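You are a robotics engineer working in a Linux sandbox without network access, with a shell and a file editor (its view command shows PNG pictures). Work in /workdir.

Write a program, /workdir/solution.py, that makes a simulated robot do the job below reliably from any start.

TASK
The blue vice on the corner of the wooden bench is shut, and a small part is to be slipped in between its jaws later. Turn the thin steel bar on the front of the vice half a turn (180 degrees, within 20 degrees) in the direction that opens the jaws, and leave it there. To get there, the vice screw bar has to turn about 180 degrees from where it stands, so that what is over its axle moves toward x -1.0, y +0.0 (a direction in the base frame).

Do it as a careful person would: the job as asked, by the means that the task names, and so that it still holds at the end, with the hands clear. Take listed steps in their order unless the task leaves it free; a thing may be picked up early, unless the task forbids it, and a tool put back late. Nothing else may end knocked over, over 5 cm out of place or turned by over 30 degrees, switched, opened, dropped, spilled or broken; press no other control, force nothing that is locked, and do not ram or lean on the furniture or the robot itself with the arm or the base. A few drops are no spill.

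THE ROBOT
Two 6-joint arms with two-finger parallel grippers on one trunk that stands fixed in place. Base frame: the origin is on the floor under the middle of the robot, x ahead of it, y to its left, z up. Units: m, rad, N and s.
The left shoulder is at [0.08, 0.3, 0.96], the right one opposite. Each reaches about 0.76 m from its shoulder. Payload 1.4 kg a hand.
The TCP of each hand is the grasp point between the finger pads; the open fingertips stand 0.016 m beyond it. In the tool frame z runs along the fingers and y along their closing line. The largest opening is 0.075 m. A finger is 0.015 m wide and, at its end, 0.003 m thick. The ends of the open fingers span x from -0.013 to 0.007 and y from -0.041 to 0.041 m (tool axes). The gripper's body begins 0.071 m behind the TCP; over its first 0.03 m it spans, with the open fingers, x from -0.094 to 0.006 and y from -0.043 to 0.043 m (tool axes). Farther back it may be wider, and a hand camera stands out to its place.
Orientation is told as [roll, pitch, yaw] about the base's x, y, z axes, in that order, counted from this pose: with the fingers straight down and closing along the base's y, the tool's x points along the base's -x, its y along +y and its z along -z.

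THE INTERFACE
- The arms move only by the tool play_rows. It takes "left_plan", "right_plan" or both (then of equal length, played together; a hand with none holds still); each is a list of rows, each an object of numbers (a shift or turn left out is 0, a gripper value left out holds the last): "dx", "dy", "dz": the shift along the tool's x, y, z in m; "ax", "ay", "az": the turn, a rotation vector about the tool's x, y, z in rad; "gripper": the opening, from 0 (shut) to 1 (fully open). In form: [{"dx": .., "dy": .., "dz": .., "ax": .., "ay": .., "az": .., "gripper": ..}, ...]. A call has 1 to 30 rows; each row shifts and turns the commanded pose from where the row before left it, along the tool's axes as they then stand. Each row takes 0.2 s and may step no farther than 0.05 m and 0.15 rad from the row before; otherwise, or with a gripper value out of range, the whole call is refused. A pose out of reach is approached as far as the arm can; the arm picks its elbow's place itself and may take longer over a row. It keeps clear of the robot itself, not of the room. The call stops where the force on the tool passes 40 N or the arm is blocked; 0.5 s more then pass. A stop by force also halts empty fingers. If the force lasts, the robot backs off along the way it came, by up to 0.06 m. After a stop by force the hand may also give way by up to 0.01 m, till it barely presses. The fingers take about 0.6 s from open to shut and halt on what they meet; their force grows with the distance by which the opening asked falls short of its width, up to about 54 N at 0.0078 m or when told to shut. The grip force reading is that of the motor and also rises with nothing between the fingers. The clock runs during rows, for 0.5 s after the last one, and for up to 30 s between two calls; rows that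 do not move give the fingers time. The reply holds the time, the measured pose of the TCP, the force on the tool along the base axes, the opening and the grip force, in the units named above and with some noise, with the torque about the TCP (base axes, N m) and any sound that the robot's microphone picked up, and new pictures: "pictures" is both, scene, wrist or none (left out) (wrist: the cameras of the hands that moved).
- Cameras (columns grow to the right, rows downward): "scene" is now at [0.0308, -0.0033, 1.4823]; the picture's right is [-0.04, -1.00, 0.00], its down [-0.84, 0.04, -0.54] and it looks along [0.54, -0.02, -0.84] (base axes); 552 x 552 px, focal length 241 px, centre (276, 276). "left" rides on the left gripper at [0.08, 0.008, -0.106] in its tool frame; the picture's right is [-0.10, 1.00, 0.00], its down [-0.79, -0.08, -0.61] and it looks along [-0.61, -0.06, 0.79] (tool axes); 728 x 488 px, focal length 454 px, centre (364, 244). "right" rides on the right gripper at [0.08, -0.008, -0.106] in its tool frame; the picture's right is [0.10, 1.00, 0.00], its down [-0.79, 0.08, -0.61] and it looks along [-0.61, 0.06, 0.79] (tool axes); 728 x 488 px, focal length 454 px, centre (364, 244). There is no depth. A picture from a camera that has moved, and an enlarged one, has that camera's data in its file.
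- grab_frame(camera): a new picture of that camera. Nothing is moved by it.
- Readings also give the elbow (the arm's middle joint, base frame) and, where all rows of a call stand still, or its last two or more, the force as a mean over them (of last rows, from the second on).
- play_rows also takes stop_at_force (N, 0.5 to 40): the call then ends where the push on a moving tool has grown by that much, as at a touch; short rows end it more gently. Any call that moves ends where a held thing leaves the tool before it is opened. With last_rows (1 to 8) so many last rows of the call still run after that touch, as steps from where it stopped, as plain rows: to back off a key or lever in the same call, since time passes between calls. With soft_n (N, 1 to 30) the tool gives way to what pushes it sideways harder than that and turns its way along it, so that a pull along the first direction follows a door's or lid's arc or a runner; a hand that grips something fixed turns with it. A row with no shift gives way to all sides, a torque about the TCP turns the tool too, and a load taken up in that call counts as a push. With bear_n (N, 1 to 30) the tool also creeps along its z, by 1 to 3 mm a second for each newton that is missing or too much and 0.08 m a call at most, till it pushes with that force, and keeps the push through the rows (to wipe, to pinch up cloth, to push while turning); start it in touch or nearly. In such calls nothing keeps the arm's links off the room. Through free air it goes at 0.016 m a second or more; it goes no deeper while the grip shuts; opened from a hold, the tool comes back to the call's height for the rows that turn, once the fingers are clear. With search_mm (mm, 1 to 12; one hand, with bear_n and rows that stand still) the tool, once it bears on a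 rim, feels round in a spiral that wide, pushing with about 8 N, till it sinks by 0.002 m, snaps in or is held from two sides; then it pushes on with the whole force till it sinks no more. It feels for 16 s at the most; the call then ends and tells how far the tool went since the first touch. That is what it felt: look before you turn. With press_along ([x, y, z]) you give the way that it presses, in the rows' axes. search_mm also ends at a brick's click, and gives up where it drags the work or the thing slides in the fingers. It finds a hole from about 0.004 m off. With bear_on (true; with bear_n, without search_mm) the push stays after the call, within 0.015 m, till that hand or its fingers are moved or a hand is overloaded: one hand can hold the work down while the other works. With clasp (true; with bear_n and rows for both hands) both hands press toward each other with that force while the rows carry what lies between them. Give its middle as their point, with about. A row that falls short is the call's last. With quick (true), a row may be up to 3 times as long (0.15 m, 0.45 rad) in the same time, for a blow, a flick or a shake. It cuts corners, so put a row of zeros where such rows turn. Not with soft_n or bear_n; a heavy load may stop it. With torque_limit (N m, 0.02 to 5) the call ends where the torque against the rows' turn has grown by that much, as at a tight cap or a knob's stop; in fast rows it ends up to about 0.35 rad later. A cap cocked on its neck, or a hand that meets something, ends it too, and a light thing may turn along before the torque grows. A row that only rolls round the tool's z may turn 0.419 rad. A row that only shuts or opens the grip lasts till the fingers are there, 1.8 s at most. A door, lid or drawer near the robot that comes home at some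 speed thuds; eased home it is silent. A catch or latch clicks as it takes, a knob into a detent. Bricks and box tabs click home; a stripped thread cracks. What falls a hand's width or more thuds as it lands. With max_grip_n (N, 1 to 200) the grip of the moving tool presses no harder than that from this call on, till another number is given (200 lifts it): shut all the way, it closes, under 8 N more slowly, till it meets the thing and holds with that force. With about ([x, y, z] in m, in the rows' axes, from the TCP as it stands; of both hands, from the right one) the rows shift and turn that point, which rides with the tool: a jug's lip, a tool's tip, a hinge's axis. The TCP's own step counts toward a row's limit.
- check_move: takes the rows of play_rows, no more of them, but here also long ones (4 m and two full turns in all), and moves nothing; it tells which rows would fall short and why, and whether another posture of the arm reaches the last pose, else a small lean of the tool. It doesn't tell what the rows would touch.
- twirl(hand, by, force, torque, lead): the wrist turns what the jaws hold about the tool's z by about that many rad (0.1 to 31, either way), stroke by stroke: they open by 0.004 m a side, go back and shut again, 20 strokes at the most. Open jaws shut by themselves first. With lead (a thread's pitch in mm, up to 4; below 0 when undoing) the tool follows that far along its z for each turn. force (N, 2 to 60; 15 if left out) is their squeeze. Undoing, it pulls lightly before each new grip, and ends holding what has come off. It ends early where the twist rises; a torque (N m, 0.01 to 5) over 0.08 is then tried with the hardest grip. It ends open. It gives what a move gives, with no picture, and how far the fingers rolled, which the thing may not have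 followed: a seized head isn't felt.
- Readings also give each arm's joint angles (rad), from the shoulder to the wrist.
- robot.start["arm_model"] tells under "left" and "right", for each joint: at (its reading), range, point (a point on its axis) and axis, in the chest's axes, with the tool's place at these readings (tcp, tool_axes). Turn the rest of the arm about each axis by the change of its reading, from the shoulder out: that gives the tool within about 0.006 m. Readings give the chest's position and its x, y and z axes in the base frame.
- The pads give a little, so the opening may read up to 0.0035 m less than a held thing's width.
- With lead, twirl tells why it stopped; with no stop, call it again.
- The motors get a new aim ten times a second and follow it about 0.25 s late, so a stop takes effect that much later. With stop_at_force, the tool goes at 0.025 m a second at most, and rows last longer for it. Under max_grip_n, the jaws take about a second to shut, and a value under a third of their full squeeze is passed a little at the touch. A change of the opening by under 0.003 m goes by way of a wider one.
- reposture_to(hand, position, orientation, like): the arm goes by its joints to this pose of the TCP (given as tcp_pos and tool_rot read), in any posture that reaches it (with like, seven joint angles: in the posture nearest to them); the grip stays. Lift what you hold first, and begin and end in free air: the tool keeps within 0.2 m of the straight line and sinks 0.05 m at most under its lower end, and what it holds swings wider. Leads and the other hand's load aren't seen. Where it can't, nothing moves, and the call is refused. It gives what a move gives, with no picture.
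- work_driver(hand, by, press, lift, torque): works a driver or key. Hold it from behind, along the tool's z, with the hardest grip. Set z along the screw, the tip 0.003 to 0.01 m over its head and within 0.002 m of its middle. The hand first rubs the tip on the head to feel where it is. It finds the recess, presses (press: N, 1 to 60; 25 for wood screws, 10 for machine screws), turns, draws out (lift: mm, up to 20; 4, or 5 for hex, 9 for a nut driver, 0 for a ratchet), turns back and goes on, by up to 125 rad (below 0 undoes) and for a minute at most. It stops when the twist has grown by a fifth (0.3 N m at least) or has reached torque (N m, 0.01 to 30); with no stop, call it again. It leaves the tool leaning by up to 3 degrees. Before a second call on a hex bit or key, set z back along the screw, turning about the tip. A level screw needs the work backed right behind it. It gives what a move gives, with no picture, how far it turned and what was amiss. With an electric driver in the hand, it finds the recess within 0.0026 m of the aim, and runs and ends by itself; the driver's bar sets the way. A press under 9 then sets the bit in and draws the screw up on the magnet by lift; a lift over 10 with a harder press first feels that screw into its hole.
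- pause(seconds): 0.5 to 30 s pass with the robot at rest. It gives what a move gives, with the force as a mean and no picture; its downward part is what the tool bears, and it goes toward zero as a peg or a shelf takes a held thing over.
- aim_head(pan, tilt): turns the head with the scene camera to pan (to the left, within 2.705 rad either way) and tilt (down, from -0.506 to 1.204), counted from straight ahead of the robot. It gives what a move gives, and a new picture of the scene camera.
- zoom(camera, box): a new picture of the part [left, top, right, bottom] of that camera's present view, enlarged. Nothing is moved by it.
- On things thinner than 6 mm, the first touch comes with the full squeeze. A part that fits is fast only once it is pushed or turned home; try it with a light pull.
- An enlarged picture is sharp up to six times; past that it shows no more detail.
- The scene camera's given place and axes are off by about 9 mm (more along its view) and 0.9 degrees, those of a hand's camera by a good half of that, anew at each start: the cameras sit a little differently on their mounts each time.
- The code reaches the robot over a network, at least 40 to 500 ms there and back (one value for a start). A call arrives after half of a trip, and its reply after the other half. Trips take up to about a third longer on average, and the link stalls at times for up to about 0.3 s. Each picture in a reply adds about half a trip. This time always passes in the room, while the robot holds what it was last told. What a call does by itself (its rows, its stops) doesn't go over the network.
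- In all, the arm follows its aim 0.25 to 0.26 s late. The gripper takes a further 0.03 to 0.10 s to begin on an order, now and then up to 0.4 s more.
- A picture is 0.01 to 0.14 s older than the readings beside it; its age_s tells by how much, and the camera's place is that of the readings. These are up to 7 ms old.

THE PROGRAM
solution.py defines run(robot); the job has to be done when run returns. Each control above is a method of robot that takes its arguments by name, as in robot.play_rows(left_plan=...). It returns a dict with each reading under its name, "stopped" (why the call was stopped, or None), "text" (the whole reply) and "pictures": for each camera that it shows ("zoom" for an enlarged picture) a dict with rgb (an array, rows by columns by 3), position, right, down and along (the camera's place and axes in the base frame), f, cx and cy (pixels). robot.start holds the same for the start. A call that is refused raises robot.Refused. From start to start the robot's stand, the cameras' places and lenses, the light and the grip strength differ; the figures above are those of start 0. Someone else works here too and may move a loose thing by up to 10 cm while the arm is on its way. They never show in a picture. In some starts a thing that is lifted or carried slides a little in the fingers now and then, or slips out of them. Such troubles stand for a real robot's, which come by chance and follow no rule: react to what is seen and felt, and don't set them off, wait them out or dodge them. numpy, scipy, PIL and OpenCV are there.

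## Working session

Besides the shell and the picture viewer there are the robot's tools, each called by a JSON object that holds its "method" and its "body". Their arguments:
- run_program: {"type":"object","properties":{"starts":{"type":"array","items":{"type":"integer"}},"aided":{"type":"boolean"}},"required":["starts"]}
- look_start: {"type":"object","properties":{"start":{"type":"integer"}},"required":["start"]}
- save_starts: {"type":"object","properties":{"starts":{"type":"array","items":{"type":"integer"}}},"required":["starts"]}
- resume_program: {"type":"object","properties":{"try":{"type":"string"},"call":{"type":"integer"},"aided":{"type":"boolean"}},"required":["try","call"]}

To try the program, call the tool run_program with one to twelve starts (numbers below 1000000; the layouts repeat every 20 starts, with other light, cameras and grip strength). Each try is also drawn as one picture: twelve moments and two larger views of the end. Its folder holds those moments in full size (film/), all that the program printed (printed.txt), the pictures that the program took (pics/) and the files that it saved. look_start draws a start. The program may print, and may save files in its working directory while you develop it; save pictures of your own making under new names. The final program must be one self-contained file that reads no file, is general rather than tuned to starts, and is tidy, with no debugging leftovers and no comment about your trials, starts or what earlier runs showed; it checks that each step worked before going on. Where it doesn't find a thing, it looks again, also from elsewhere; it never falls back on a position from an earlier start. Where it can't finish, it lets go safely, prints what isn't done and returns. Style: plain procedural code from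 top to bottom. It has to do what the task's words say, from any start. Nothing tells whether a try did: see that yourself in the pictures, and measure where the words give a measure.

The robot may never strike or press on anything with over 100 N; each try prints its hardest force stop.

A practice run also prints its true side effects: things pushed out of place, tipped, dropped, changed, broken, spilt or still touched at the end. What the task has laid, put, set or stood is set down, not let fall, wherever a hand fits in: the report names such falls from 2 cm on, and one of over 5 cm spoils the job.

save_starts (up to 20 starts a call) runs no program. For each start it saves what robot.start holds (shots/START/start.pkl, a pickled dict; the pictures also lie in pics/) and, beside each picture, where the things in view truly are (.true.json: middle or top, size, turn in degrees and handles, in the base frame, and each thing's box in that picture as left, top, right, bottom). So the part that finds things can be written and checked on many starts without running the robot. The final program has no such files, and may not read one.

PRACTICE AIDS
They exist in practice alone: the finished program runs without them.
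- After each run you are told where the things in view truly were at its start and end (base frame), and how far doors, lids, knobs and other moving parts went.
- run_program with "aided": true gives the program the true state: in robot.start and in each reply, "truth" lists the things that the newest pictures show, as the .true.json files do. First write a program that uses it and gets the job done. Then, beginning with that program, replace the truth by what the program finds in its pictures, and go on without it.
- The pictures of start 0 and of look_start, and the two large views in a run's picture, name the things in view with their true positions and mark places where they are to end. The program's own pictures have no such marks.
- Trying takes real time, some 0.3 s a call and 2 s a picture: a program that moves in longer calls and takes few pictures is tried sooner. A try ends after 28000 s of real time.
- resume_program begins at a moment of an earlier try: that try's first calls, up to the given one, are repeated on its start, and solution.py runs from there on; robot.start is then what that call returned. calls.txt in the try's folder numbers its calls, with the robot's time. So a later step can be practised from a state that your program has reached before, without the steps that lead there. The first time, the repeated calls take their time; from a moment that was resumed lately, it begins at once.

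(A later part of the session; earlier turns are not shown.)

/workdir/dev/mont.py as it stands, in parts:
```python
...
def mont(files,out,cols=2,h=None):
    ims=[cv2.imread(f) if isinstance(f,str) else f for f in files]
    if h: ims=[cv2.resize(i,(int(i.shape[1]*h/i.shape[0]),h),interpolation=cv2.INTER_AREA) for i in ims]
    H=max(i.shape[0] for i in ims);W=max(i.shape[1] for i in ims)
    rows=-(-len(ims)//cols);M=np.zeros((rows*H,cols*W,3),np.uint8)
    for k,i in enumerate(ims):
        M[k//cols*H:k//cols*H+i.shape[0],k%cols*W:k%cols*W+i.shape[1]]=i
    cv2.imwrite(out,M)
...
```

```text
truly, parts that move: vice screw bar turns from 0 (shut) to 200 (open) degrees: -0 at the start, -0 to 77.7 on the way, 77.7 at the end; second left parts cabinet drawer slides from 0 (shut) to 125 (open) mm: 0 at the start, 0 to 0 on the way, 0 at the end; third left parts cabinet drawer slides from 0 (shut) to 125 (open) mm: 0 at the start, 0 to 0 on the way, 0 at the end; top left parts cabinet drawer slides from 0 (shut) to 125 (open) mm: 0 at the start, 0 to 0 on the way, 0 at the end; bottom left parts cabinet drawer slides from 0 (shut) to 125 (open) mm: 0 at the start, 0 to 0 on the way, 0 at the end; vice jaw slides from 0 (shut) to 80 (open) mm: -0 at the start, -0 to 1.3 on the way, 1.3 at the end; second second parts cabinet drawer slides from 0 (shut) to 125 (open) mm: 0 at the start, 0 to 0 on the way, 0 at the end; third second parts cabinet drawer slides from 0 (shut) to 125 (open) mm: 0 at the start, 0 to 0 on the way, 0 at the end
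start 0.0 [0.397, -0.2996, 0.8843] [-0.007, 0.002, 0.01] [-0.7, -0.1, -0.6] [0.01, 0.0, 0.02] 0.0749 0.0 [0.005, 0.468, 0.0, 1.628, 1.045, 1.578, -0.003] None [('vice screw bar', -0.0), ('vice jaw', -0.0)]
zoom0 ['stopped', 'text', '6.00 times; it has an f, cx and cy of its own', 'truth', 'pictures']
look 3.5 [0.3916, 0.0096, 0.9305] [1.576, -0.009, -0.005] [-2.3, -1.7, 3.8] [-0.05, 0.04, 0.0] 0.0749 0.1 [0.365, 0.771, 0.0, 2.1, -1.316, 0.37, 1.576] None [('vice screw bar', -0.0), ('vice jaw', -0.0)]
near 5.2 [0.4294, 0.0583, 0.9309] [1.578, -0.011, 0.002] [-4.0, -2.8, 3.0] [0.04, 0.01, 0.04] 0.0749 0.0 [0.435, 0.89, 0.0, 1.82, -1.157, 0.433, 1.576] None [('vice screw bar', -0.0), ('vice jaw', -0.0)]
at 6.7 [0.4302, 0.092, 0.9299] [1.58, -0.011, 0.002] [-4.4, -2.7, 2.6] [0.06, -0.06, 0.03] 0.0749 0.1 [0.499, 0.932, 0.0, 1.731, -1.11, 0.497, 1.576] None [('vice screw bar', -0.0), ('vice jaw', -0.0)]
shut 7.9 [0.4304, 0.0924, 0.9259] [1.571, 0.004, 0.001] [-2.5, -1.6, 0.9] [-0.05, -0.06, -0.05] 0.0296 59.1 [0.499, 0.937, 0.0, 1.73, -1.096, 0.497, 1.574] None [('vice screw bar', 0.0), ('vice jaw', 0.0)]
turn 10.7 [0.4311, 0.092, 0.9227] [1.562, -1.347, 0.021] [5.2, 0.8, -0.4] [-0.22, 0.21, 0.39] 0.0291 59.0 [0.532, 0.754, 0.0, 1.89, -1.068, 0.52, 0.22] None [('vice screw bar', 77.7), ('vice jaw', 0.0013)]
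open 12.1 [0.4313, 0.0913, 0.9223] [1.56, -1.345, 0.024] [-0.4, -0.5, 0.1] [0.0, 0.0, 0.0] 0.0748 0.0 [0.531, 0.754, 0.0, 1.888, -1.068, 0.517, 0.222] None [('vice screw bar', 77.7), ('vice jaw', 0.0013)]
back 13.5 [0.4304, 0.0455, 0.9187] [1.536, -1.342, 0.031] [5.0, 2.0, -3.5] [-0.03, 0.1, -0.05] 0.0748 0.1 [0.442, 0.7, 0.0, 2.012, -1.124, 0.443, 0.213] None [('vice screw bar', 77.7), ('vice jaw', 0.0013)]
look2 16.6 [0.39, 0.0116, 0.93] [1.576, -0.014, 0.0] [-2.2, -0.4, -0.2] [0.04, -0.1, -0.08] 0.0748 0.1 [0.37, 0.773, 0.0, 2.1, -1.316, 0.37, 1.571] None [('vice screw bar', 77.7), ('vice jaw', 0.0013)]
zoom1 ['stopped', 'text', '6.00 times; it has an f, cx and cy of its own', 'truth', 'pictures']

start 12: the program ran to its end; ended at 15 s after 10 calls; force stops 0; side effects: none; picture: runs/004_start12/film.png
truly, at the start (base frame, m): vice screw bar middle [0.53, 0.05, 0.926], turned to -0.0 degrees (shut 0.0, open 200.0); vice jaw middle [0.53, 0.125, 0.95], slid to -0.0 (shut 0.0, open 0.08); bottom left parts cabinet drawer middle [0.534, 0.635, 0.909], slid to 0.0 (shut 0.0, open 0.125); memory module middle [0.534, 0.601, 1.039], turned 178.0 degrees; third left parts cabinet drawer middle [0.534, 0.635, 0.982], slid to 0.0 (shut 0.0, open 0.125); second left parts cabinet drawer middle [0.534, 0.635, 1.055], slid to 0.0 (shut 0.0, open 0.125)
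truly, at the end (base frame, m): vice screw bar middle [0.53, 0.049, 0.926], turned to 48.1 degrees (shut 0.0, open 200.0); vice jaw middle [0.53, 0.124, 0.95], slid to 0.0008 (shut 0.0, open 0.08); bottom left parts cabinet drawer middle [0.534, 0.635, 0.909], slid to 0.0 (shut 0.0, open 0.125); memory module middle [0.534, 0.601, 1.039], turned 178.0 degrees; third left parts cabinet drawer middle [0.534, 0.635, 0.982], slid to 0.0 (shut 0.0, open 0.125); second left parts cabinet drawer middle [0.534, 0.635, 1.055], slid to 0.0 (shut 0.0, open 0.125)
truly, parts that move: vice screw bar turns from 0 (shut) to 200 (open) degrees: -0 at the start, -0 to 48.1 on the way, 48.1 at the end; vice jaw slides from 0 (shut) to 80 (open) mm: -0 at the start, -0 to 0.8 on the way, 0.8 at the end; bottom left parts cabinet drawer slides from 0 (shut) to 125 (open) mm: 0 at the start, 0 to 0 on the way, 0 at the end; third left parts cabinet drawer slides from 0 (shut) to 125 (open) mm: 0 at the start, 0 to 0 on the way, 0 at the end; second left parts cabinet drawer slides from 0 (shut) to 125 (open) mm: 0 at the start, 0 to 0 on the way, 0 at the end
start 0.0 [0.3973, -0.3001, 0.8846] [-0.007, -0.002, 0.009] [0.2, -0.5, 0.7] [-0.04, -0.05, -0.03] 0.0749 0.1 [0.003, 0.468, 0.0, 1.628, 1.045, 1.578, -0.005] None [('vice screw bar', -0.0), ('vice jaw', -0.0)]
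zoom0 ['stopped', 'text', '6.00 times; it has an f, cx and cy of its own', 'truth', 'pictures']
look 3.5 [0.4952, -0.0405, 0.9293] [1.571, -0.01, -0.014] [-0.9, -1.1, 1.9] [-0.03, -0.03, -0.1] 0.0749 0.0 [0.19, 0.962, 0.0, 1.651, -1.038, 0.204, 1.557] None [('vice screw bar', -0.0), ('vice jaw', -0.0)]
near 5.3 [0.5306, 0.0072, 0.9309] [1.571, -0.013, 0.005] [-7.0, -3.0, 2.7] [0.05, -0.1, 0.06] 0.0749 0.1 [0.267, 1.103, 0.0, 1.33, -0.862, 0.262, 1.557] None [('vice screw bar', -0.0), ('vice jaw', -0.0)]
at 6.7 [0.5307, 0.0423, 0.9308] [1.571, -0.016, 0.005] [-5.8, -2.8, 2.4] [0.0, -0.12, 0.08] 0.0749 0.0 [0.33, 1.141, 0.0, 1.25, -0.822, 0.323, 1.557] None [('vice screw bar', -0.0), ('vice jaw', -0.0)]
shut 7.9 [0.5319, 0.0431, 0.9312] [1.576, -0.009, 0.001] [-2.8, -1.8, 1.2] [0.37, 0.05, 0.07] 0.0292 53.1 [0.33, 1.148, 0.0, 1.244, -0.838, 0.328, 1.576] None [('vice screw bar', 0.0), ('vice jaw', 0.0)]
turn 9.9 [0.5306, 0.043, 0.9343] [1.586, -0.836, 0.002] [-0.2, -1.4, 0.1] [-0.19, 0.12, -0.55] 0.0291 53.4 [0.339, 1.023, 0.0, 1.353, -0.836, 0.326, 0.764] None [('vice screw bar', 47.6), ('vice jaw', 0.0008)]
open 11.1 [0.5322, 0.0434, 0.9303] [1.581, -0.86, -0.011] [2.3, 0.0, 0.0] [-0.01, 0.04, 0.08] 0.0747 0.0 [0.34, 1.019, 0.0, 1.367, -0.836, 0.342, 0.73] None [('vice screw bar', 48.1), ('vice jaw', 0.0008)]
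back 12.5 [0.5316, -0.0034, 0.9186] [1.569, -0.836, -0.005] [3.6, 1.5, -2.8] [-0.03, -0.02, -0.06] 0.0747 0.0 [0.255, 0.995, 0.0, 1.463, -0.883, 0.262, 0.73] None [('vice screw bar', 48.1), ('vice jaw', 0.0008)]
look2 14.8 [0.4901, -0.0393, 0.919] [1.569, 0.01, -0.005] [0.9, 0.9, -2.3] [0.02, -0.06, -0.06] 0.0747 0.1 [0.195, 0.981, 0.0, 1.667, -1.065, 0.201, 1.571] None [('vice screw bar', 48.1), ('vice jaw', 0.0008)]
zoom1 ['stopped', 'text', '6.00 times; it has an f, cx and cy of its own', 'truth', 'pictures']

start 14: the program ran to its end; ended at 19 s after 10 calls; force stops 0; side effects: none; picture: runs/004_start14/film.png
truly, at the start (base frame, m): vice screw bar middle [0.48, 0.1, 0.926], turned to -0.0 degrees (shut 0.0, open 200.0); vice jaw middle [0.48, 0.175, 0.95], slid to -0.0 (shut 0.0, open 0.08); spare wireless card middle [0.484, 0.661, 0.966], turned -180.0 degrees; memory module middle [0.484, 0.651, 1.039], turned 178.0 degrees; third left parts cabinet drawer middle [0.484, 0.685, 0.982], slid to 0.0 (shut 0.0, open 0.125)
truly, at the end (base frame, m): vice screw bar middle [0.48, 0.098, 0.926], turned to 103.3 degrees (shut 0.0, open 200.0); vice jaw middle [0.48, 0.173, 0.95], slid to 0.0017 (shut 0.0, open 0.08); spare wireless card middle [0.484, 0.661, 0.966], turned -180.0 degrees; memory module middle [0.484, 0.651, 1.039], turned 178.0 degrees; bottom left parts cabinet drawer middle [0.484, 0.685, 0.909], slid to 0.0 (shut 0.0, open 0.125); third left parts cabinet drawer middle [0.484, 0.685, 0.982], slid to 0.0 (shut 0.0, open 0.125)
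truly, parts that move: vice screw bar turns from 0 (shut) to 200 (open) degrees: -0 at the start, -0 to 103.3 on the way, 103.3 at the end; vice jaw slides from 0 (shut) to 80 (open) mm: -0 at the start, -0 to 1.7 on the way, 1.7 at the end; third left parts cabinet drawer slides from 0 (shut) to 125 (open) mm: 0 at the start, 0 to 0 on the way, 0 at the end; bottom left parts cabinet drawer slides from 0 (shut) to 125 (open) mm: 0 at the start, 0 to 0 on the way, 0 at the end
start 0.0 [0.3966, -0.2998, 0.8845] [-0.007, 0.002, 0.01] [1.1, 0.1, -0.6] [0.0, -0.03, 0.02] 0.0749 0.1 [0.005, 0.468, 0.0, 1.628, 1.047, 1.578, -0.007] None [('vice screw bar', -0.0), ('vice jaw', -0.0)]
zoom0 ['stopped', 'text', '6.00 times; it has an f, cx and cy of its own', 'truth', 'pictures']
look 3.6 [0.4398, 0.0087, 0.9286] [1.573, -0.003, -0.004] [-2.0, -1.0, 2.4] [0.0, 0.05, 0.07] 0.0749 0.1 [0.325, 0.869, 0.0, 1.873, -1.176, 0.328, 1.573] None [('vice screw bar', -0.0), ('vice jaw', -0.0)]
near 5.3 [0.4796, 0.0577, 0.9304] [1.578, -0.012, 0.004] [-7.8, -4.6, 3.0] [0.01, -0.08, 0.04] 0.0749 0.0 [0.391, 1.009, 0.0, 1.552, -1.007, 0.389, 1.574] None [('vice screw bar', -0.0), ('vice jaw', -0.0)]
at 6.7 [0.4788, 0.0921, 0.9318] [1.578, -0.012, 0.004] [-4.2, -3.2, 2.0] [0.03, -0.02, 0.04] 0.0749 0.1 [0.454, 1.045, 0.0, 1.464, -0.956, 0.45, 1.574] None [('vice screw bar', -0.0), ('vice jaw', -0.0)]
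shut 8.0 [0.4795, 0.0928, 0.9216] [1.555, 0.026, -0.004] [-5.1, -2.8, 2.1] [-0.72, -0.04, -0.16] 0.0289 55.1 [0.456, 1.058, 0.0, 1.461, -0.913, 0.457, 1.566] None [('vice screw bar', 0.0), ('vice jaw', 0.0)]
turn 11.4 [0.4912, 0.0899, 0.9088] [-1.447, -1.365, 2.981] [14.7, 5.8, -0.3] [-0.22, 0.23, 1.06] 0.029 55.4 [0.497, 0.846, 0.0, 1.735, -0.96, 0.536, -0.246] None [('vice screw bar', 103.3), ('vice jaw', 0.0017)]
open 13.6 [0.4928, 0.0896, 0.9075] [-1.433, -1.365, 2.96] [-1.2, 0.1, -0.7] [0.0, -0.01, 0.03] 0.0749 0.0 [0.496, 0.848, 0.0, 1.731, -0.955, 0.541, -0.251] None [('vice screw bar', 103.3), ('vice jaw', 0.0017)]
back 15.0 [0.4788, 0.0458, 0.9208] [-1.366, -1.386, 2.89] [4.3, 1.8, -2.8] [-0.03, 0.08, -0.03] 0.0749 0.0 [0.424, 0.719, 0.0, 1.901, -0.967, 0.476, -0.255] None [('vice screw bar', 103.3), ('vice jaw', 0.0017)]
look2 18.6 [0.4365, 0.014, 0.9344] [1.547, 0.009, -0.047] [1.6, 1.8, 0.4] [0.04, -0.08, 0.01] 0.0749 0.2 [0.34, 0.806, 0.0, 1.922, -1.093, 0.387, 1.52] None [('vice screw bar', 103.3), ('vice jaw', 0.0017)]
zoom1 ['stopped', 'text', '6.00 times; it has an f, cx and cy of its own', 'truth', 'pictures']
```

```bash
cd /workdir; cat > dev/data.py <<'EOF'
import pickle,glob,numpy as np
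def load(n,run='004'):
    return {d['tag']:d for d in pickle.load(open(f'/workdir/runs/{run}_start{n}/log.pkl','rb'))}
STARTS=[0,1,2,3,4,5,7,8,9,10,12,14]
EOF
python3 - <<'EOF'
import sys; sys.path.insert(0,'dev')
from data import *; from mont import mont
ims=[]
for n in [1,4,9,14]:
    L=load(n)
    for t in ['look','at','look2']: ims.append(L[t]['pictures']['right']['rgb'][:,:,::-1].copy())
mont(ims,'m.png',3,330)
EOF
```

```text
(no output)
```

View /workdir/m.png

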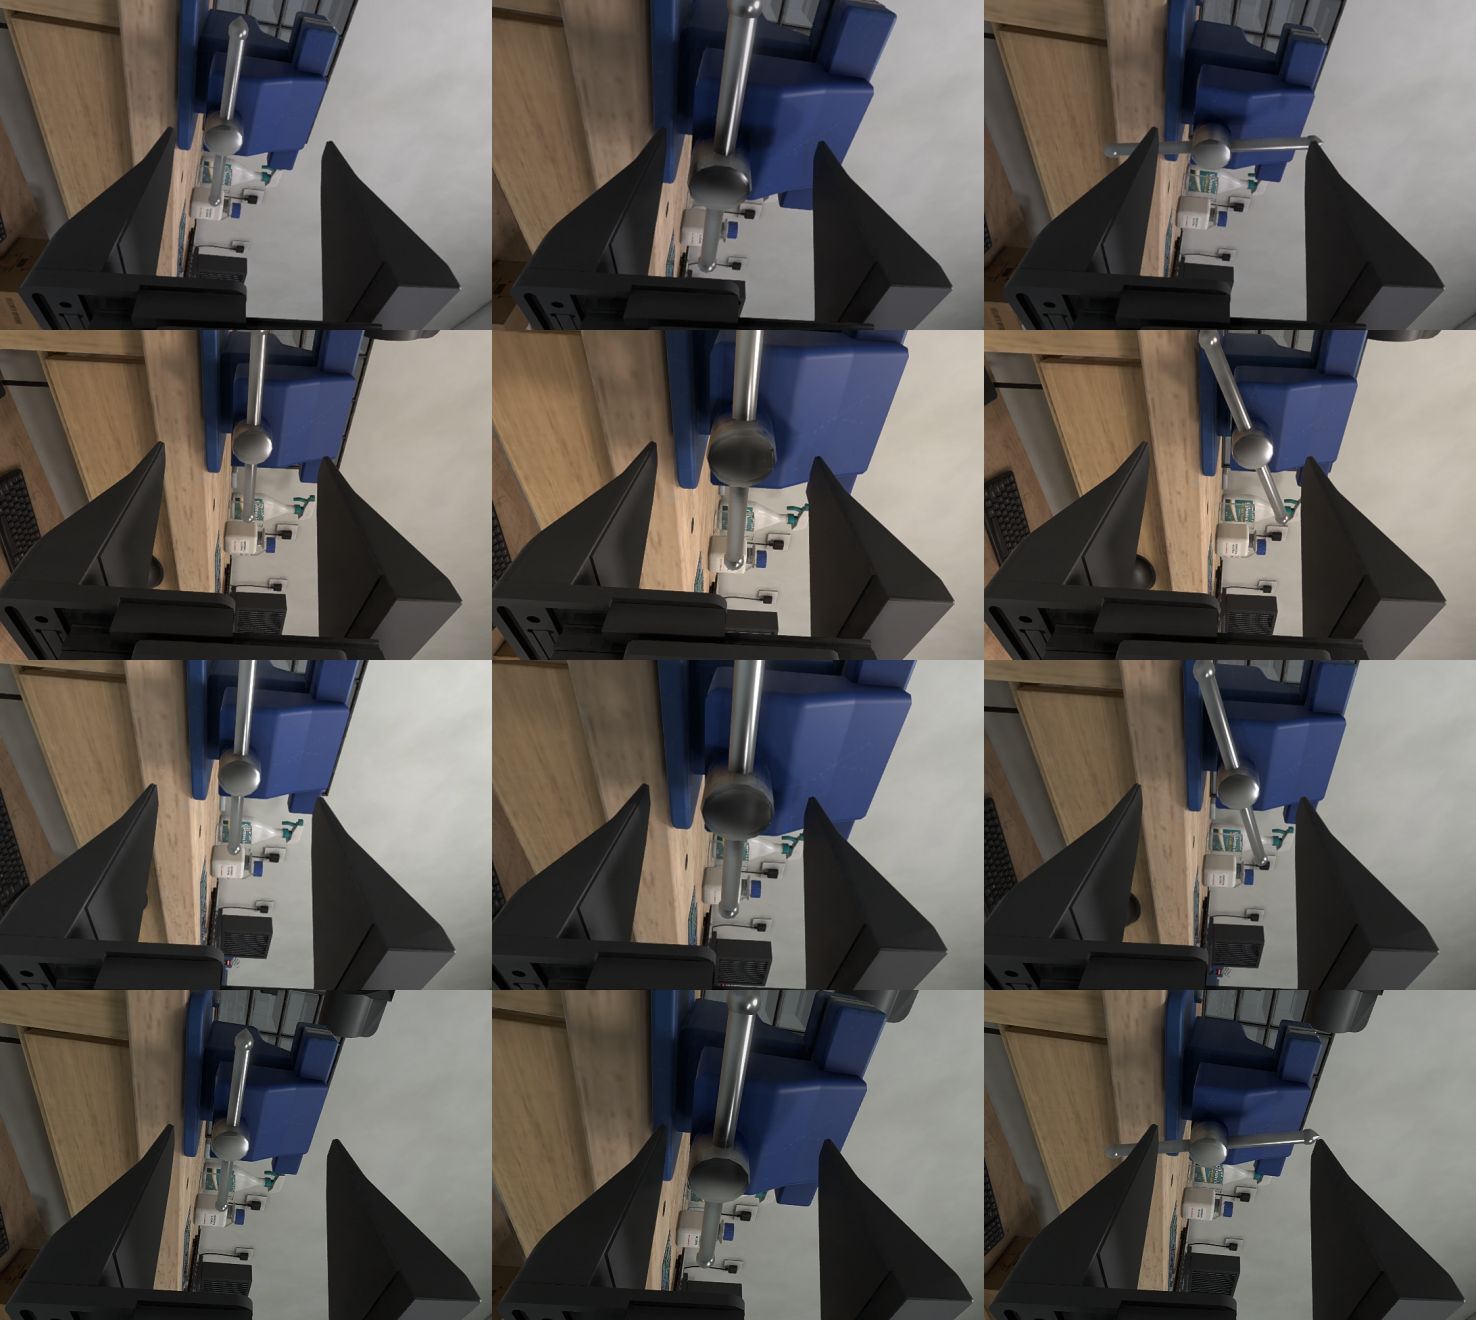

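```bash
cd /workdir; python3 - <<'EOF'
import sys; sys.path.insert(0,'dev')
from data import *; from mont import mont
import cv2,pickle
from scipy.spatial.transform import Rotation as Rot
np.set_printoptions(precision=4,suppress=True)
L=load(2); a=L['zoom0']['pictures']['zoom']['rgb'][:,:,::-1]
b=load(8)['look2']['pictures']['right']['rgb'][:,:,::-1]
A=cv2.resize(a[110:440,260:410],None,fx=3,fy=3,interpolation=cv2.INTER_CUBIC)
B=cv2.resize(b[100:265,190:570],None,fx=3,fy=3,interpolation=cv2.INTER_CUBIC)
# fingers: mean over starts after aligning
c=load(0)['look']['pictures']['right']['rgb'][:,:,::-1]
C=cv2.resize(c[170:335,180:560],None,fx=3,fy=3,interpolation=cv2.INTER_CUBIC)
cv2.imwrite('m.png',np.hstack([A,np.vstack([B,C])]))
DOWN=np.diag([-1.,1.,-1.])
for n in [0,1,4]:
    r=load(n)['look'];p=r['pictures']['right'];R=Rot.from_euler('xyz',r['right_tool_rot']).as_matrix()@DOWN
    print(R.T@(p['position']-r['right_tcp_pos']),R.T@p['right'],R.T@p['down'],R.T@p['along'],p['f'],p['cx'],p['cy'])
EOF
```

```text
[ 0.0782 -0.0084 -0.1063] [ 0.0959  0.9954 -0.0015] [-0.7871  0.075  -0.6123] [-0.6092  0.0599  0.7907] 453.5 364.0 244.0
[ 0.0804 -0.0081 -0.1062] [0.0982 0.9951 0.0004] [-0.7866  0.0778 -0.6126] [-0.6096  0.0598  0.7904] 453.5 364.0 244.0
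[ 0.0786 -0.0087 -0.1055] [ 0.0982  0.9951 -0.0014] [-0.786   0.0768 -0.6135] [-0.6104  0.0614  0.7898] 453.5 364.0 244.0
```

View /workdir/m.png

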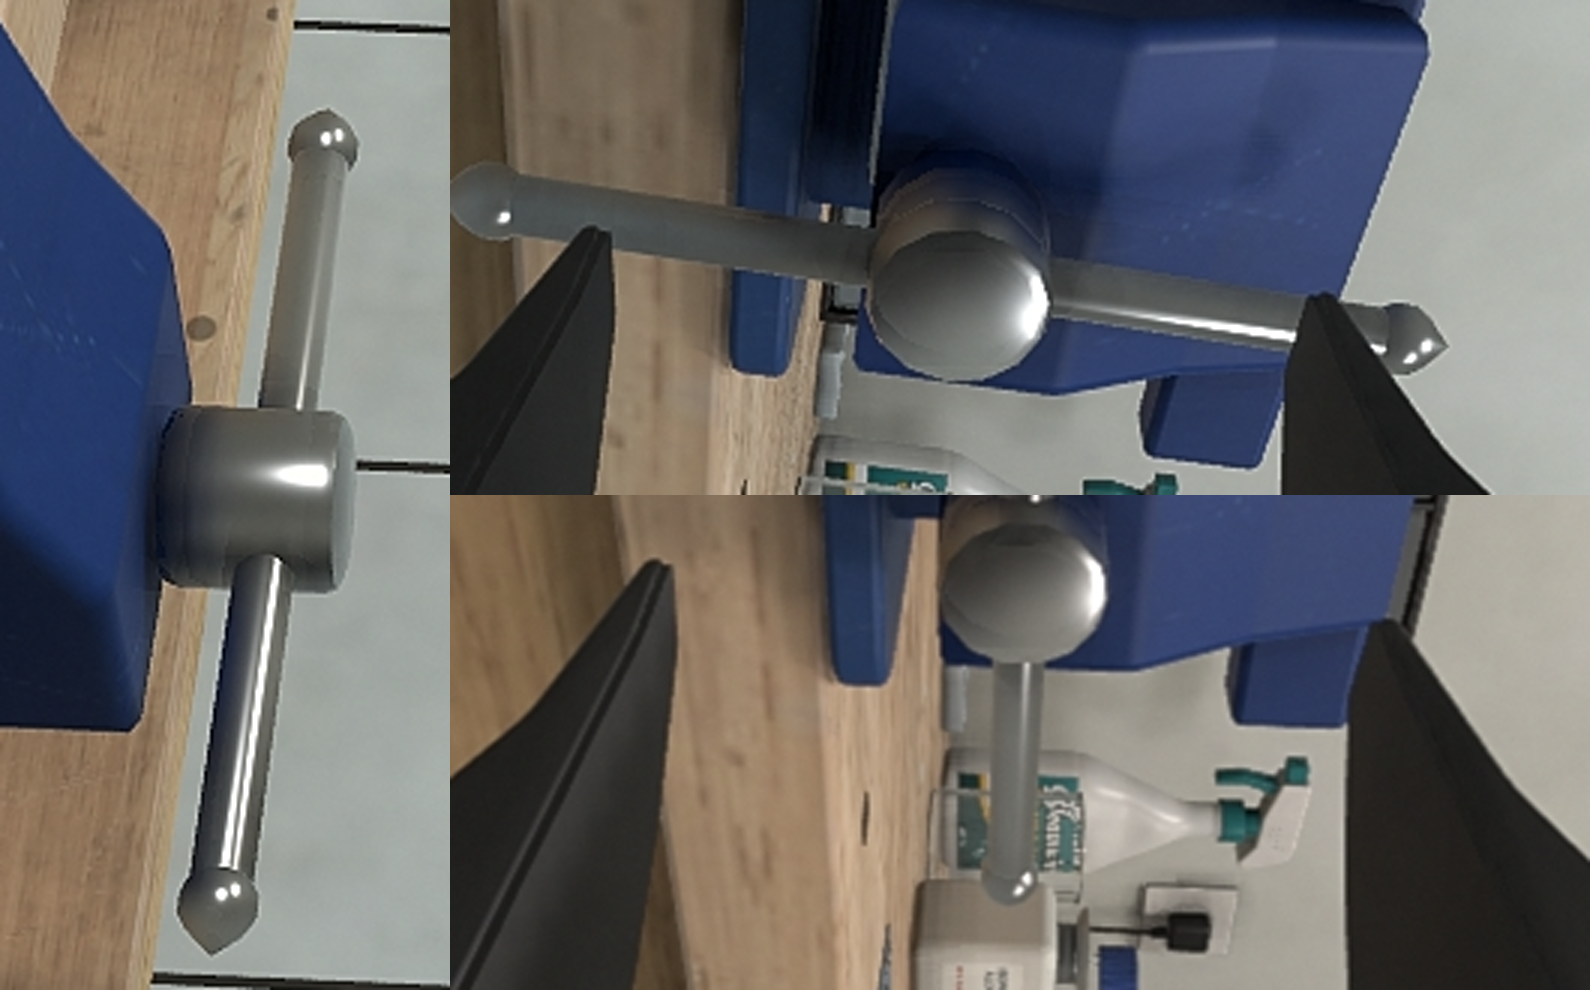

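```bash
cd /workdir; python3 - <<'EOF'
import sys; sys.path.insert(0,'dev')
from data import *
import cv2,pickle
from scipy.spatial.transform import Rotation as Rot
np.set_printoptions(precision=4,suppress=True,linewidth=170)
DOWN=np.diag([-1.,1.,-1.])
def mount(r):
    p=r['pictures']['right'];R=Rot.from_euler('xyz',r['right_tool_rot']).as_matrix()@DOWN
    return R.T@(p['position']-r['right_tcp_pos']),R.T@np.c_[p['right'],p['down'],p['along']]
for n in [0,1,4]:
    L=load(n); print(n,*[np.round(mount(L[t])[0]*1000,1) for t in ['start','look','near','at','shut','turn','back']])
M=[mount(load(n)[t]) for n in STARTS for t in ['start','look','at']]
pos=np.mean([m[0] for m in M],0);ax=Rot.from_matrix([m[1] for m in M]).mean().as_matrix();print(pos,ax.T)
# finger outlines from the start pictures
rows=[2,6,12,20,30,45,60,80,100,130,160]
out=[]
for n in range(20):
    s=pickle.load(open(f'shots/{n}/start.pkl','rb'));im=s['pictures']['right']['rgb'].astype(float)
    v=cv2.GaussianBlur(im.max(2),(0,0),0.7)
    m=(v<85).astype(np.uint8)
    o=[]
    for x0,x1 in((380,728),):
        k,lab=cv2.connectedComponents(m[:400,x0:x1]); 
        f=lab==lab[380,520-x0]
        ys,xs=np.nonzero(f[:,:200]);top=ys.min();tx=xs[ys<=top+1].mean()+x0
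        o=[tx,top]
        for r in rows:
            line=f[top+r];a=np.argmax(line);b=a+np.argmin(line[a:]);o+=[a+x0-0.5-tx,b+x0-0.5-tx]
    out.append(o)
out=np.array(out);print(out[:,:2].T)
med=np.median(out,0);tip=out[:,:2].mean(0);print(tip)
def back(u,y):
    d=ax@np.array([(u[0]-364)/453.5,(u[1]-244)/453.5,1]);return pos+d*(y-pos[1])/d[1]
print('tip',back(tip,0.039))
for i,r in enumerate(rows):
    print(r,med[2+2*i:4+2*i],back((tip[0]+med[2+2*i],tip[1]+r),0.0375))
for P in [(0.003,0.039,0.016),(0.007,0.039,0.016),(0.003,-0.039,0.016),(0,0,0)]:
    c=ax.T@(np.array(P)-pos);print(P,364+453.5*c[0]/c[2],244+453.5*c[1]/c[2],c[2])
EOF
```

```text
0 [  78.1   -7.9 -105.7] [  78.2   -8.4 -106.3] [  78.1   -8.7 -106.2] [  77.8   -8.8 -106.4] [  77.9   -8.6 -106.5] [  81.    -7.8 -106.3] [  81.4   -7.4 -106.3]
1 [  80.9   -7.4 -105.9] [  80.4   -8.1 -106.2] [  80.7   -8.6 -105.9] [  80.7   -8.4 -106. ] [  80.4   -8.5 -106. ] [  79.9   -6.8 -105.8] [  79.5   -6.7 -106.2]
4 [  78.2   -7.3 -105.7] [  78.6   -8.7 -105.5] [  78.3   -8.5 -105.5] [  78.3   -8.4 -105.5] [  78.6   -8.4 -105.4] [  78.8   -8.9 -105.7] [  78.7   -8.8 -105.5]
[ 0.0791 -0.0082 -0.1059] [[ 0.0975  0.9952 -0.0006]
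 [-0.7868  0.0767 -0.6124]
 [-0.6094  0.0602  0.7906]]
[[491.3571 572.     502.9091 495.875  482.25   487.9091 536.4667 579.     526.     577.375  417.5    505.2308 579.     414.     467.3    460.     491.3571 480.5
  577.     460.8571]
 [212.     114.     210.     203.     187.     218.      90.     171.     119.     147.       0.     213.     165.       0.       0.       0.     211.       0.
  125.       0.    ]]
[505.1944 119.25  ]
tip [0.0301 0.039  0.0237]
2 [-4.5699  4.8669] [0.0297 0.0375 0.0228]
6 [-5.5795  7.8669] [0.0285 0.0375 0.0226]
12 [-7.5795 11.5909] [0.0266 0.0375 0.0228]
20 [-9.8036 17.0909] [0.024  0.0375 0.0227]
30 [-12.3571  22.5455] [0.0209 0.0375 0.0224]
45 [-12.8036  21.    ] [0.0175 0.0375 0.0189]
60 [-13.1161  14.    ] [0.0142 0.0375 0.0155]
80 [-15.8654 -11.75  ] [0.0088 0.0375 0.0127]
100 [-38.25 -15.25] [-0.009   0.0375  0.0275]
130 [-53.7333  23.5   ] [-0.0291  0.0375  0.0355]
160 [-12.1331  35.    ] [-0.0049  0.0375 -0.0088]
(0.003, 0.039, 0.016) 486.829577148806 209.37916983336208 0.14560629443274384
(0.007, 0.039, 0.016) 490.1560126698497 198.8202109482284 0.14316862323814333
(0.003, -0.039, 0.016) 241.08723228006738 188.97823951158034 0.140911150665614
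(0, 0, 0) 365.1665265626665 237.33155278951946 0.1324380007934424
```

```bash
cd /workdir; python3 - <<'EOF'
import sys; sys.path.insert(0,'dev')
from data import *
import cv2,pickle
np.set_printoptions(precision=4,suppress=True,linewidth=170)
pos=np.array([0.0795,-0.008,-0.106]);ax=np.array([[0.0975,0.9952,-0.0006],[-0.7868,0.0767,-0.6124],[-0.6094,0.0602,0.7906]]).T
rows=[3,8,15,22,30,45,60,80,100,130,160]
out={0:[],1:[]}
for n in STARTS:
    L=load(n)
    ims=np.array([cv2.GaussianBlur(L[t]['pictures']['right']['rgb'].astype(np.float32),(0,0),0.6) for t in ['start','look','near','at','back','look2']])
    v=ims.max(0).max(2)
    for side,(sx,sy) in enumerate([(190,330),(530,330)]):
        bg=np.median(v[150:330,300:440]);fg=np.median(v[sy-20:sy+20,sx-15:sx+15])
        m=(v<(bg+fg)/2).astype(np.uint8)
        k,lab=cv2.connectedComponents(m[:400]);f=lab==lab[sy,sx]
        ys,xs=np.nonzero(f);top=ys.min();tx=xs[ys<=top+1].mean()
        o=[tx+.5,top]
        for r in rows:
            xs=np.nonzero(f[top+r])[0];o+=[xs.min()-tx-.5,xs.max()+.5-tx]
        out[side].append(o)
def back(u,y):
    d=ax@np.array([(u[0]-364)/453.5,(u[1]-244)/453.5,1]);return pos+d*(y-pos[1])/d[1]
def atz(u,z):
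    d=ax@np.array([(u[0]-364)/453.5,(u[1]-244)/453.5,1]);return pos+d*(z-pos[2])/d[2]
for side in (0,1):
    o=np.array(out[side]);print(np.round(o[:,:2].T,1));tip=o[:,:2].mean(0);med=np.median(o,0);sg=2*side-1
    print('tip',tip,atz(tip,0.016))
    for i,r in enumerate(rows):
        inner=med[3+2*i-side];outer=med[2+2*i+side]
        print(r,round(inner,1),round(outer,1),back((tip[0]+inner,tip[1]+r+.5),sg*0.0375))
EOF
```

```text
[[248.  251.5 263.  244.8 236.7 258.7 246.2 237.2 225.6 225.4 264.2 251. ]
 [191.  187.  190.  182.  164.  197.  176.  175.  182.  173.  172.  198. ]]
tip [246.0221 182.25  ] [ 0.0059 -0.0372  0.016 ]
3 6.2 -5.1 [-0.0011 -0.0375  0.0256]
8 7.0 -9.2 [-0.0035 -0.0375  0.0263]
15 7.1 -14.3 [-0.0059 -0.0375  0.0258]
22 7.7 -19.8 [-0.0089 -0.0375  0.026 ]
30 7.8 -25.8 [-0.0119 -0.0375  0.0255]
45 6.5 -37.8 [-0.0159 -0.0375  0.0221]
60 4.9 -53.8 [-0.0195 -0.0375  0.0183]
80 2.9 -78.3 [-0.0245 -0.0375  0.0134]
100 -0.1 -102.3 [-0.0282 -0.0375  0.0073]
130 -5.1 -140.7 [-0.0329 -0.0375 -0.0021]
160 -10.0 -175.0 [-0.0374 -0.0375 -0.0109]
[[492.2 488.4 503.3 496.3 483.5 488.4 490.3 482.2 474.1 475.1 508.3 497.3]
 [211.  208.  210.  202.  186.  217.  196.  197.  202.  194.  192.  220. ]]
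tip [489.9647 202.9167] [0.0058 0.0395 0.016 ]
3 -6.2 5.6 [0.005  0.0375 0.0149]
8 -7.3 8.9 [0.0033 0.0375 0.0145]
15 -9.3 13.9 [0.0007 0.0375 0.0144]
22 -11.5 18.7 [-0.002   0.0375  0.0143]
30 -13.3 24.5 [-0.0049  0.0375  0.0138]
45 -13.5 35.2 [-0.0081  0.0375  0.0099]
60 -13.4 47.6 [-0.0112  0.0375  0.006 ]
80 -14.3 68.2 [-0.0159  0.0375  0.0015]
100 -13.8 88.8 [-0.0195  0.0375 -0.0039]
130 -13.2 119.8 [-0.0249  0.0375 -0.0116]
160 -12.4 151.2 [-0.0298  0.0375 -0.0192]
```

```bash
cd /workdir; cat > dev/vis.py <<'EOF'
import cv2
import numpy as np
from scipy.spatial.transform import Rotation

# The handle's own frame: origin where the bar crosses the screw's axis, x along the bar, z into the vice.
HUB_RADIUS = 0.015
HUB_FRONT, HUB_BACK = -0.011, 0.018
BAR_RADIUS = 0.005
KNOB_AT, KNOB_RADIUS = 0.068, 0.0066

# Outline of the open finger on the tool's +y side, as the hand's camera sees it (tool frame).
FINGER_OUTLINE = np.array([[-0.0190, 0.0375, -0.0010], [-0.0050, 0.0375, 0.0160], [0.0055, 0.0375, 0.0160],
                           [0.0060, 0.0400, 0.0160], [0.0000, 0.0490, 0.0040], [-0.005, 0.060, -0.008]])
EDGE_DIRECTIONS = 12


def unit(v):
    return v / np.linalg.norm(v, axis=-1, keepdims=True)


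def turn_matrix(rotvec):
    return Rotation.from_rotvec(rotvec).as_matrix()


def camera_axes(pic):
    return np.column_stack([pic["right"], pic["down"], pic["along"]])


def project(pic, points):
    local = (points - pic["position"]) @ camera_axes(pic)
    return pic["f"] * local[..., :2] / np.maximum(local[..., 2:], 1e-3) + [pic["cx"] - 0.5, pic["cy"] - 0.5]


def pixel_rays(pic, pixels):
    flat = (pixels - np.array([pic["cx"] - 0.5, pic["cy"] - 0.5])) / pic["f"]
    return unit(np.concatenate([flat, np.ones_like(flat[..., :1])], axis=-1) @ camera_axes(pic).T)


def blue_mask(rgb):
    red, green, blue = np.moveaxis(cv2.GaussianBlur(rgb.astype(np.float32), (0, 0), 0.8), 2, 0)
    return (blue > 1.45 * red + 6) & (blue > 1.2 * green + 3)


def edge_maps(rgb):
    """For each direction, the picture's contrast across an edge that faces that way."""
    image = cv2.GaussianBlur(np.sqrt(rgb.astype(np.float32)), (0, 0), 1.1)
    gx = cv2.Sobel(image, cv2.CV_32F, 1, 0, scale=1 / 8)
    gy = cv2.Sobel(image, cv2.CV_32F, 0, 1, scale=1 / 8)
    xx, xy, yy = (gx * gx).sum(2), (gx * gy).sum(2), (gy * gy).sum(2)
    maps = []
    for angle in np.arange(EDGE_DIRECTIONS) * np.pi / EDGE_DIRECTIONS:
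        c, s = float(np.cos(angle)), float(np.sin(angle))
        across = np.maximum(xx * c * c + 2 * xy * c * s + yy * s * s, 0)
        along = np.maximum(xx + yy - across, 0)
        maps.append(np.maximum(np.sqrt(across) - np.sqrt(along), 0))
    return np.array(maps)


def edge_presence(edges):
    """Edge contrast as evidence from 0 to 1, widened a little for a coarse search."""
    wide = np.array([cv2.dilate(m, np.ones((3, 3), np.uint8)) for m in edges])
    return wide / (wide + 0.2)


def sample(maps, layers, pixels, outside):
    col, row = np.rint(pixels[..., 0]).astype(int), np.rint(pixels[..., 1]).astype(int)
    inside = (col >= 0) & (col < maps.shape[2]) & (row >= 0) & (row < maps.shape[1])
    return np.where(inside, maps[layers, row * inside, col * inside], outside)


def edge_normals(pic, points, tangents):
    along = unit(project(pic, points + 1e-4 * tangents) - project(pic, points))
    normals = np.column_stack([along[:, 1], -along[:, 0]])
    layers = np.rint(np.arctan2(normals[:, 1], normals[:, 0]) / np.pi * EDGE_DIRECTIONS).astype(int)
    return normals, layers % EDGE_DIRECTIONS


def outline_scores(pic, presence, outline, shifts):
    points, tangents = outline
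    _, layers = edge_normals(pic, points, tangents)
    return np.concatenate([sample(presence, layers, project(pic, points + part[:, None]), 0.3).mean(1)
                           for part in np.array_split(shifts, 1 + len(shifts) // 4000)])


def join(parts):
    return np.vstack([p for p, _ in parts]), np.vstack([t for _, t in parts])


def line(start, end, count):
    steps = (np.arange(count)[:, None] + 0.5) / count
    return start + steps * (end - start), np.tile(unit(end - start), (count, 1))


def arc(centre, first, second, radius, reach, count):
    angles = ((np.arange(count)[:, None] + 0.5) / count * 2 - 1) * reach
    return (centre + radius * (np.cos(angles) * first + np.sin(angles) * second),
            np.cos(angles) * second - np.sin(angles) * first)


def cylinder_sides(eye, start, end, radius, count):
    axis = unit(end - start)
    toward = eye - start - (eye - start) @ axis * axis
    lean = min(radius / np.linalg.norm(toward), 1.0)
    toward = unit(toward)
    side = np.cross(axis, toward) * np.sqrt(1 - lean ** 2)
    return [line(start + radius * (lean * toward + s * side), end + radius * (lean * toward + s * side), count)
            for s in (-1, 1)]


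def hub_outline(eye, centre, axes):
    axis = axes[:, 2]
    toward = unit(eye - centre - (eye - centre) @ axis * axis)
    side = np.cross(axis, toward)
    front, back = centre + HUB_FRONT * axis, centre + HUB_BACK * axis
    return join(cylinder_sides(eye, front, back, HUB_RADIUS, 9)
                + [arc(front, -toward, side, HUB_RADIUS, 1.5, 26), arc(back, toward, side, HUB_RADIUS, 1.2, 10)])


def bar_outline(eye, centre, axes):
    parts = []
    for way in (axes[:, 0], -axes[:, 0]):
        parts += cylinder_sides(eye, centre + 1.4 * HUB_RADIUS * way, centre + (KNOB_AT - 1.2 * KNOB_RADIUS) * way,
                                BAR_RADIUS, 14)
        knob = centre + KNOB_AT * way
        side = unit(np.cross(way, eye - knob))
        parts.append(arc(knob, unit(np.cross(eye - knob, side)), side, KNOB_RADIUS, 2.1, 12))
    return join(parts)


def handle_outline(eye, centre, axes):
    return join([hub_outline(eye, centre, axes), bar_outline(eye, centre, axes)])


def fingers_outline(eye, centre, axes):
    parts = []
    for mirror in ([1, 1, 1], [1, -1, 1]):
        corners = centre + (FINGER_OUTLINE * mirror) @ axes.T
        parts += [line(a, b, int(np.linalg.norm(b - a) / 0.0012)) for a, b in zip(corners, corners[1:])]
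    return join(parts)


def snap_outline(pic, edges, outline_of, centre, axes, slack):
    """Shift and turn an outline onto the nearest edges; gives its pose and the share of it that lies on edges."""
    turned = np.zeros(3)
    for reach in (6, 5, 4, 3, 3, 2, 2):
        points, tangents = outline_of(pic["position"], centre, axes)
        pixels = project(pic, points)
        normals, layers = edge_normals(pic, points, tangents)
        offsets = np.arange(-reach - 1, reach + 2)
        profile = sample(edges, layers[:, None], pixels[:, None] + offsets[:, None] * normals[:, None], np.nan)
        seen = np.isfinite(profile).all(1)
        profile = np.nan_to_num(profile)
        before, middle, after = profile[:, :-2], profile[:, 1:-1], profile[:, 2:]
        clarity = middle / (middle + 0.1) * ((middle >= before) & (middle >= after))
        best = np.argmax(clarity * np.exp(-0.5 * (offsets[1:-1] / reach) ** 2), axis=1)
        pick = np.arange(len(points)), best
        bend = np.minimum(before[pick] - 2 * middle[pick] + after[pick], -1e-6)
        miss = offsets[1:-1][best] + np.clip(0.5 * (before[pick] - after[pick]) / bend, -0.5, 0.5)
        weight = seen * clarity[pick] / (1 + (2 * miss / reach) ** 2)
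        moves = [np.broadcast_to(e, points.shape) for e in np.eye(3)] + [np.cross(a, points - centre) for a in axes.T]
        slopes = np.column_stack([((project(pic, points + 1e-5 * m) - pixels) * normals).sum(1) / 1e-5 for m in moves])
        stiffness = np.r_[np.full(3, 1 / 0.01 ** 2), 4 / np.square(slack)]
        step = np.linalg.solve(slopes.T @ (weight[:, None] * slopes) + np.diag(stiffness),
                               slopes.T @ (weight * miss) - stiffness * np.r_[0, 0, 0, turned])
        centre, axes, turned = centre + step[:3], axes @ turn_matrix(step[3:]), turned + step[3:]
    return centre, axes, (seen * clarity[pick] * (np.abs(miss) < 1.6)).sum() / max(seen.sum(), 0.75 * len(seen))


def search_grid(pic, guess, across, depths):
    """Places round a guess: a fine raster across the line of sight at each of the given distances."""
    sight = unit(guess - pic["position"])
    first = unit(np.cross(sight, pic["down"]))
    steps = np.arange(-1, 1, 3.5 / pic["f"])
    steps = steps[np.abs(steps) <= across / np.linalg.norm(guess - pic["position"])]
    a, b, depth = (g.reshape(-1, 1) for g in np.meshgrid(steps, steps, depths))
    return pic["position"] + depth * unit(sight + a * first + b * np.cross(sight, first))


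def find_handle(pic, guess, axes, across, depths, angles, tilt_slack):
    """Fit hub and bar near a guess, trying the given turns about the screw; gives centre, axes and a score."""
    eye = pic["position"]
    edges = edge_maps(pic["rgb"])
    presence = edge_presence(edges)
    blue = blue_mask(pic["rgb"])[None].astype(np.float32)
    places = search_grid(pic, guess, across, depths)
    behind = JAW_SPOTS
    on_jaw = sample(blue, 0, project(pic, places[:, None] + behind), 0.0).mean(1)
    hub_scores = outline_scores(pic, presence, hub_outline(eye, guess, axes), places - guess) + 0.3 * on_jaw
    keep = np.argsort(-hub_scores)[:1000]
    turns = [axes @ turn_matrix([0, 0, -angle]) for angle in angles]
    scores = np.array([hub_scores[keep] + 1.2 * outline_scores(pic, presence, bar_outline(eye, guess, turn), places[keep] - guess)
                       for turn in turns])
    fits = []
    for index in np.argsort(-scores, axis=None)[:16]:
        turn, place = np.unravel_index(index, scores.shape)
        fits.append(snap_outline(pic, edges, handle_outline, places[keep[place]], turns[turn], [tilt_slack, tilt_slack, 0.3]))
    return max(fits, key=lambda fit: fit[2])

JAW_SPOTS = np.array([[x, 0.022, z] for x in (-0.012, 0, 0.012) for z in (0.026, 0.034)])
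LEVEL = np.array([[-1.0, 0, 0], [0, 0, 1], [0, 1, 0]]).T

def bar_angle(axes):
    return np.arctan2(-axes[2, 0], -axes[0, 0])

def draw(pic,outl,col=(0,255,0),im=None,k=1):
    if im is None: im=cv2.resize(pic['rgb'][:,:,::-1].copy(),None,fx=k,fy=k,interpolation=cv2.INTER_CUBIC)
    for u in project(pic,outl[0]): cv2.circle(im,(int((u[0]+.5)*k),int((u[1]+.5)*k)),1,col,-1)
    return im
EOF
cat > dev/t1.py <<'EOF'
import sys,time; sys.path.insert(0,'/workdir/dev')
from data import *; from mont import mont
from vis import *
np.set_printoptions(precision=1,suppress=True,linewidth=170)
ims=[]
for n in STARTS:
    L=load(n);o=[]
    for t in ['zoom0','zoom1']:
        pic=L[t]['pictures']['zoom'];b=L['start' if t=='zoom0' else 'look2']['bar'];c=np.array(b['centre'])
        t0=time.time()
        ce,ax,sc=find_handle(pic,c+[0.01,0.01,0],LEVEL,0.045,np.geomspace(0.5,0.95,17),np.radians(np.arange(-90,90,3)),0.01)
        o.append(f"{(ce-c)*1000} rng {1000*(np.linalg.norm(ce-pic['position'])-np.linalg.norm(c-pic['position'])):.0f} ang {(np.degrees(bar_angle(ax))-b['now']+90)%180-90:.1f} ({b['now']}) sc {sc:.2f} {time.time()-t0:.1f}s")
        im=draw(pic,handle_outline(pic['position'],ce,ax));u=project(pic,ce).astype(int)
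        ims.append(cv2.getRectSubPix(im,(130,370),(float(u[0]),float(u[1]))))
    print(n,*o)
mont(ims,'/workdir/m.png',12)
EOF
python3 dev/t1.py
```

```text
0 [ 24.2   7.7 -20.6] rng 32 ang 0.8 (-0.0) sc 0.69 1.2s [1.9 1.1 5.7] rng -3 ang 1.1 (147.1) sc 0.65 1.2s
1 [ 26.3   3.4 -21.5] rng 34 ang 7.6 (-0.0) sc 0.83 1.1s [ 28.1   3.9 -22.4] rng 36 ang -3.9 (101.1) sc 0.81 1.2s
2 [ 10.8  -3.5 -12.1] rng 15 ang 7.8 (-0.0) sc 0.76 1.1s [ 13.5  -3.2 -15.9] rng 20 ang -8.6 (67.3) sc 0.79 1.3s
3 [ 21.6 -11.4  -0.9] rng 13 ang 8.2 (-0.0) sc 0.80 1.2s [ 20.  -12.    1.1] rng 10 ang -7.5 (73.2) sc 0.80 1.1s
4 [ 21.2   4.7 -26.7] rng 34 ang 2.0 (-0.0) sc 0.71 1.1s [ 19.9   4.9 -25. ] rng 32 ang 4.0 (24.3) sc 0.76 1.1s
5 [  2.4  10.1 -20. ] rng 17 ang 6.8 (-0.0) sc 0.86 1.1s [  7.8  10.8 -25.1] rng 24 ang -5.3 (97.6) sc 0.83 1.2s
7 [  0.1  -2.  -24.4] rng 19 ang 7.1 (-0.0) sc 0.78 1.2s [ -5.2  -4.  -17.1] rng 10 ang -1.3 (138.2) sc 0.71 1.2s
8 [  9.4 -21.7   4.1] rng -0 ang 8.5 (-0.0) sc 0.80 1.1s [ 12.5 -20.6   0.3] rng 5 ang -5.3 (88.9) sc 0.83 1.1s
9 [ 16.9  23.  -11.2] rng 21 ang 8.3 (-0.0) sc 0.81 1.3s [13.9 22.4 -7.6] rng 16 ang 11.2 (19.2) sc 0.75 1.2s
10 [6.6 3.  0.8] rng 3 ang 9.3 (-0.0) sc 0.79 1.2s [ 15.4   4.5 -11.1] rng 18 ang -6.6 (77.7) sc 0.81 1.1s
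12 [-11.2  -2.9   2.6] rng -9 ang 6.2 (-0.0) sc 0.80 1.3s [-7.8 -2.6 -1.6] rng -4 ang 10.6 (48.1) sc 0.74 1.2s
14 [  3.2  -3.  -24.6] rng 21 ang 7.5 (-0.0) sc 0.79 1.1s [  5.3  -2.2 -27.3] rng 24 ang -3.4 (103.3) sc 0.70 1.2s
```

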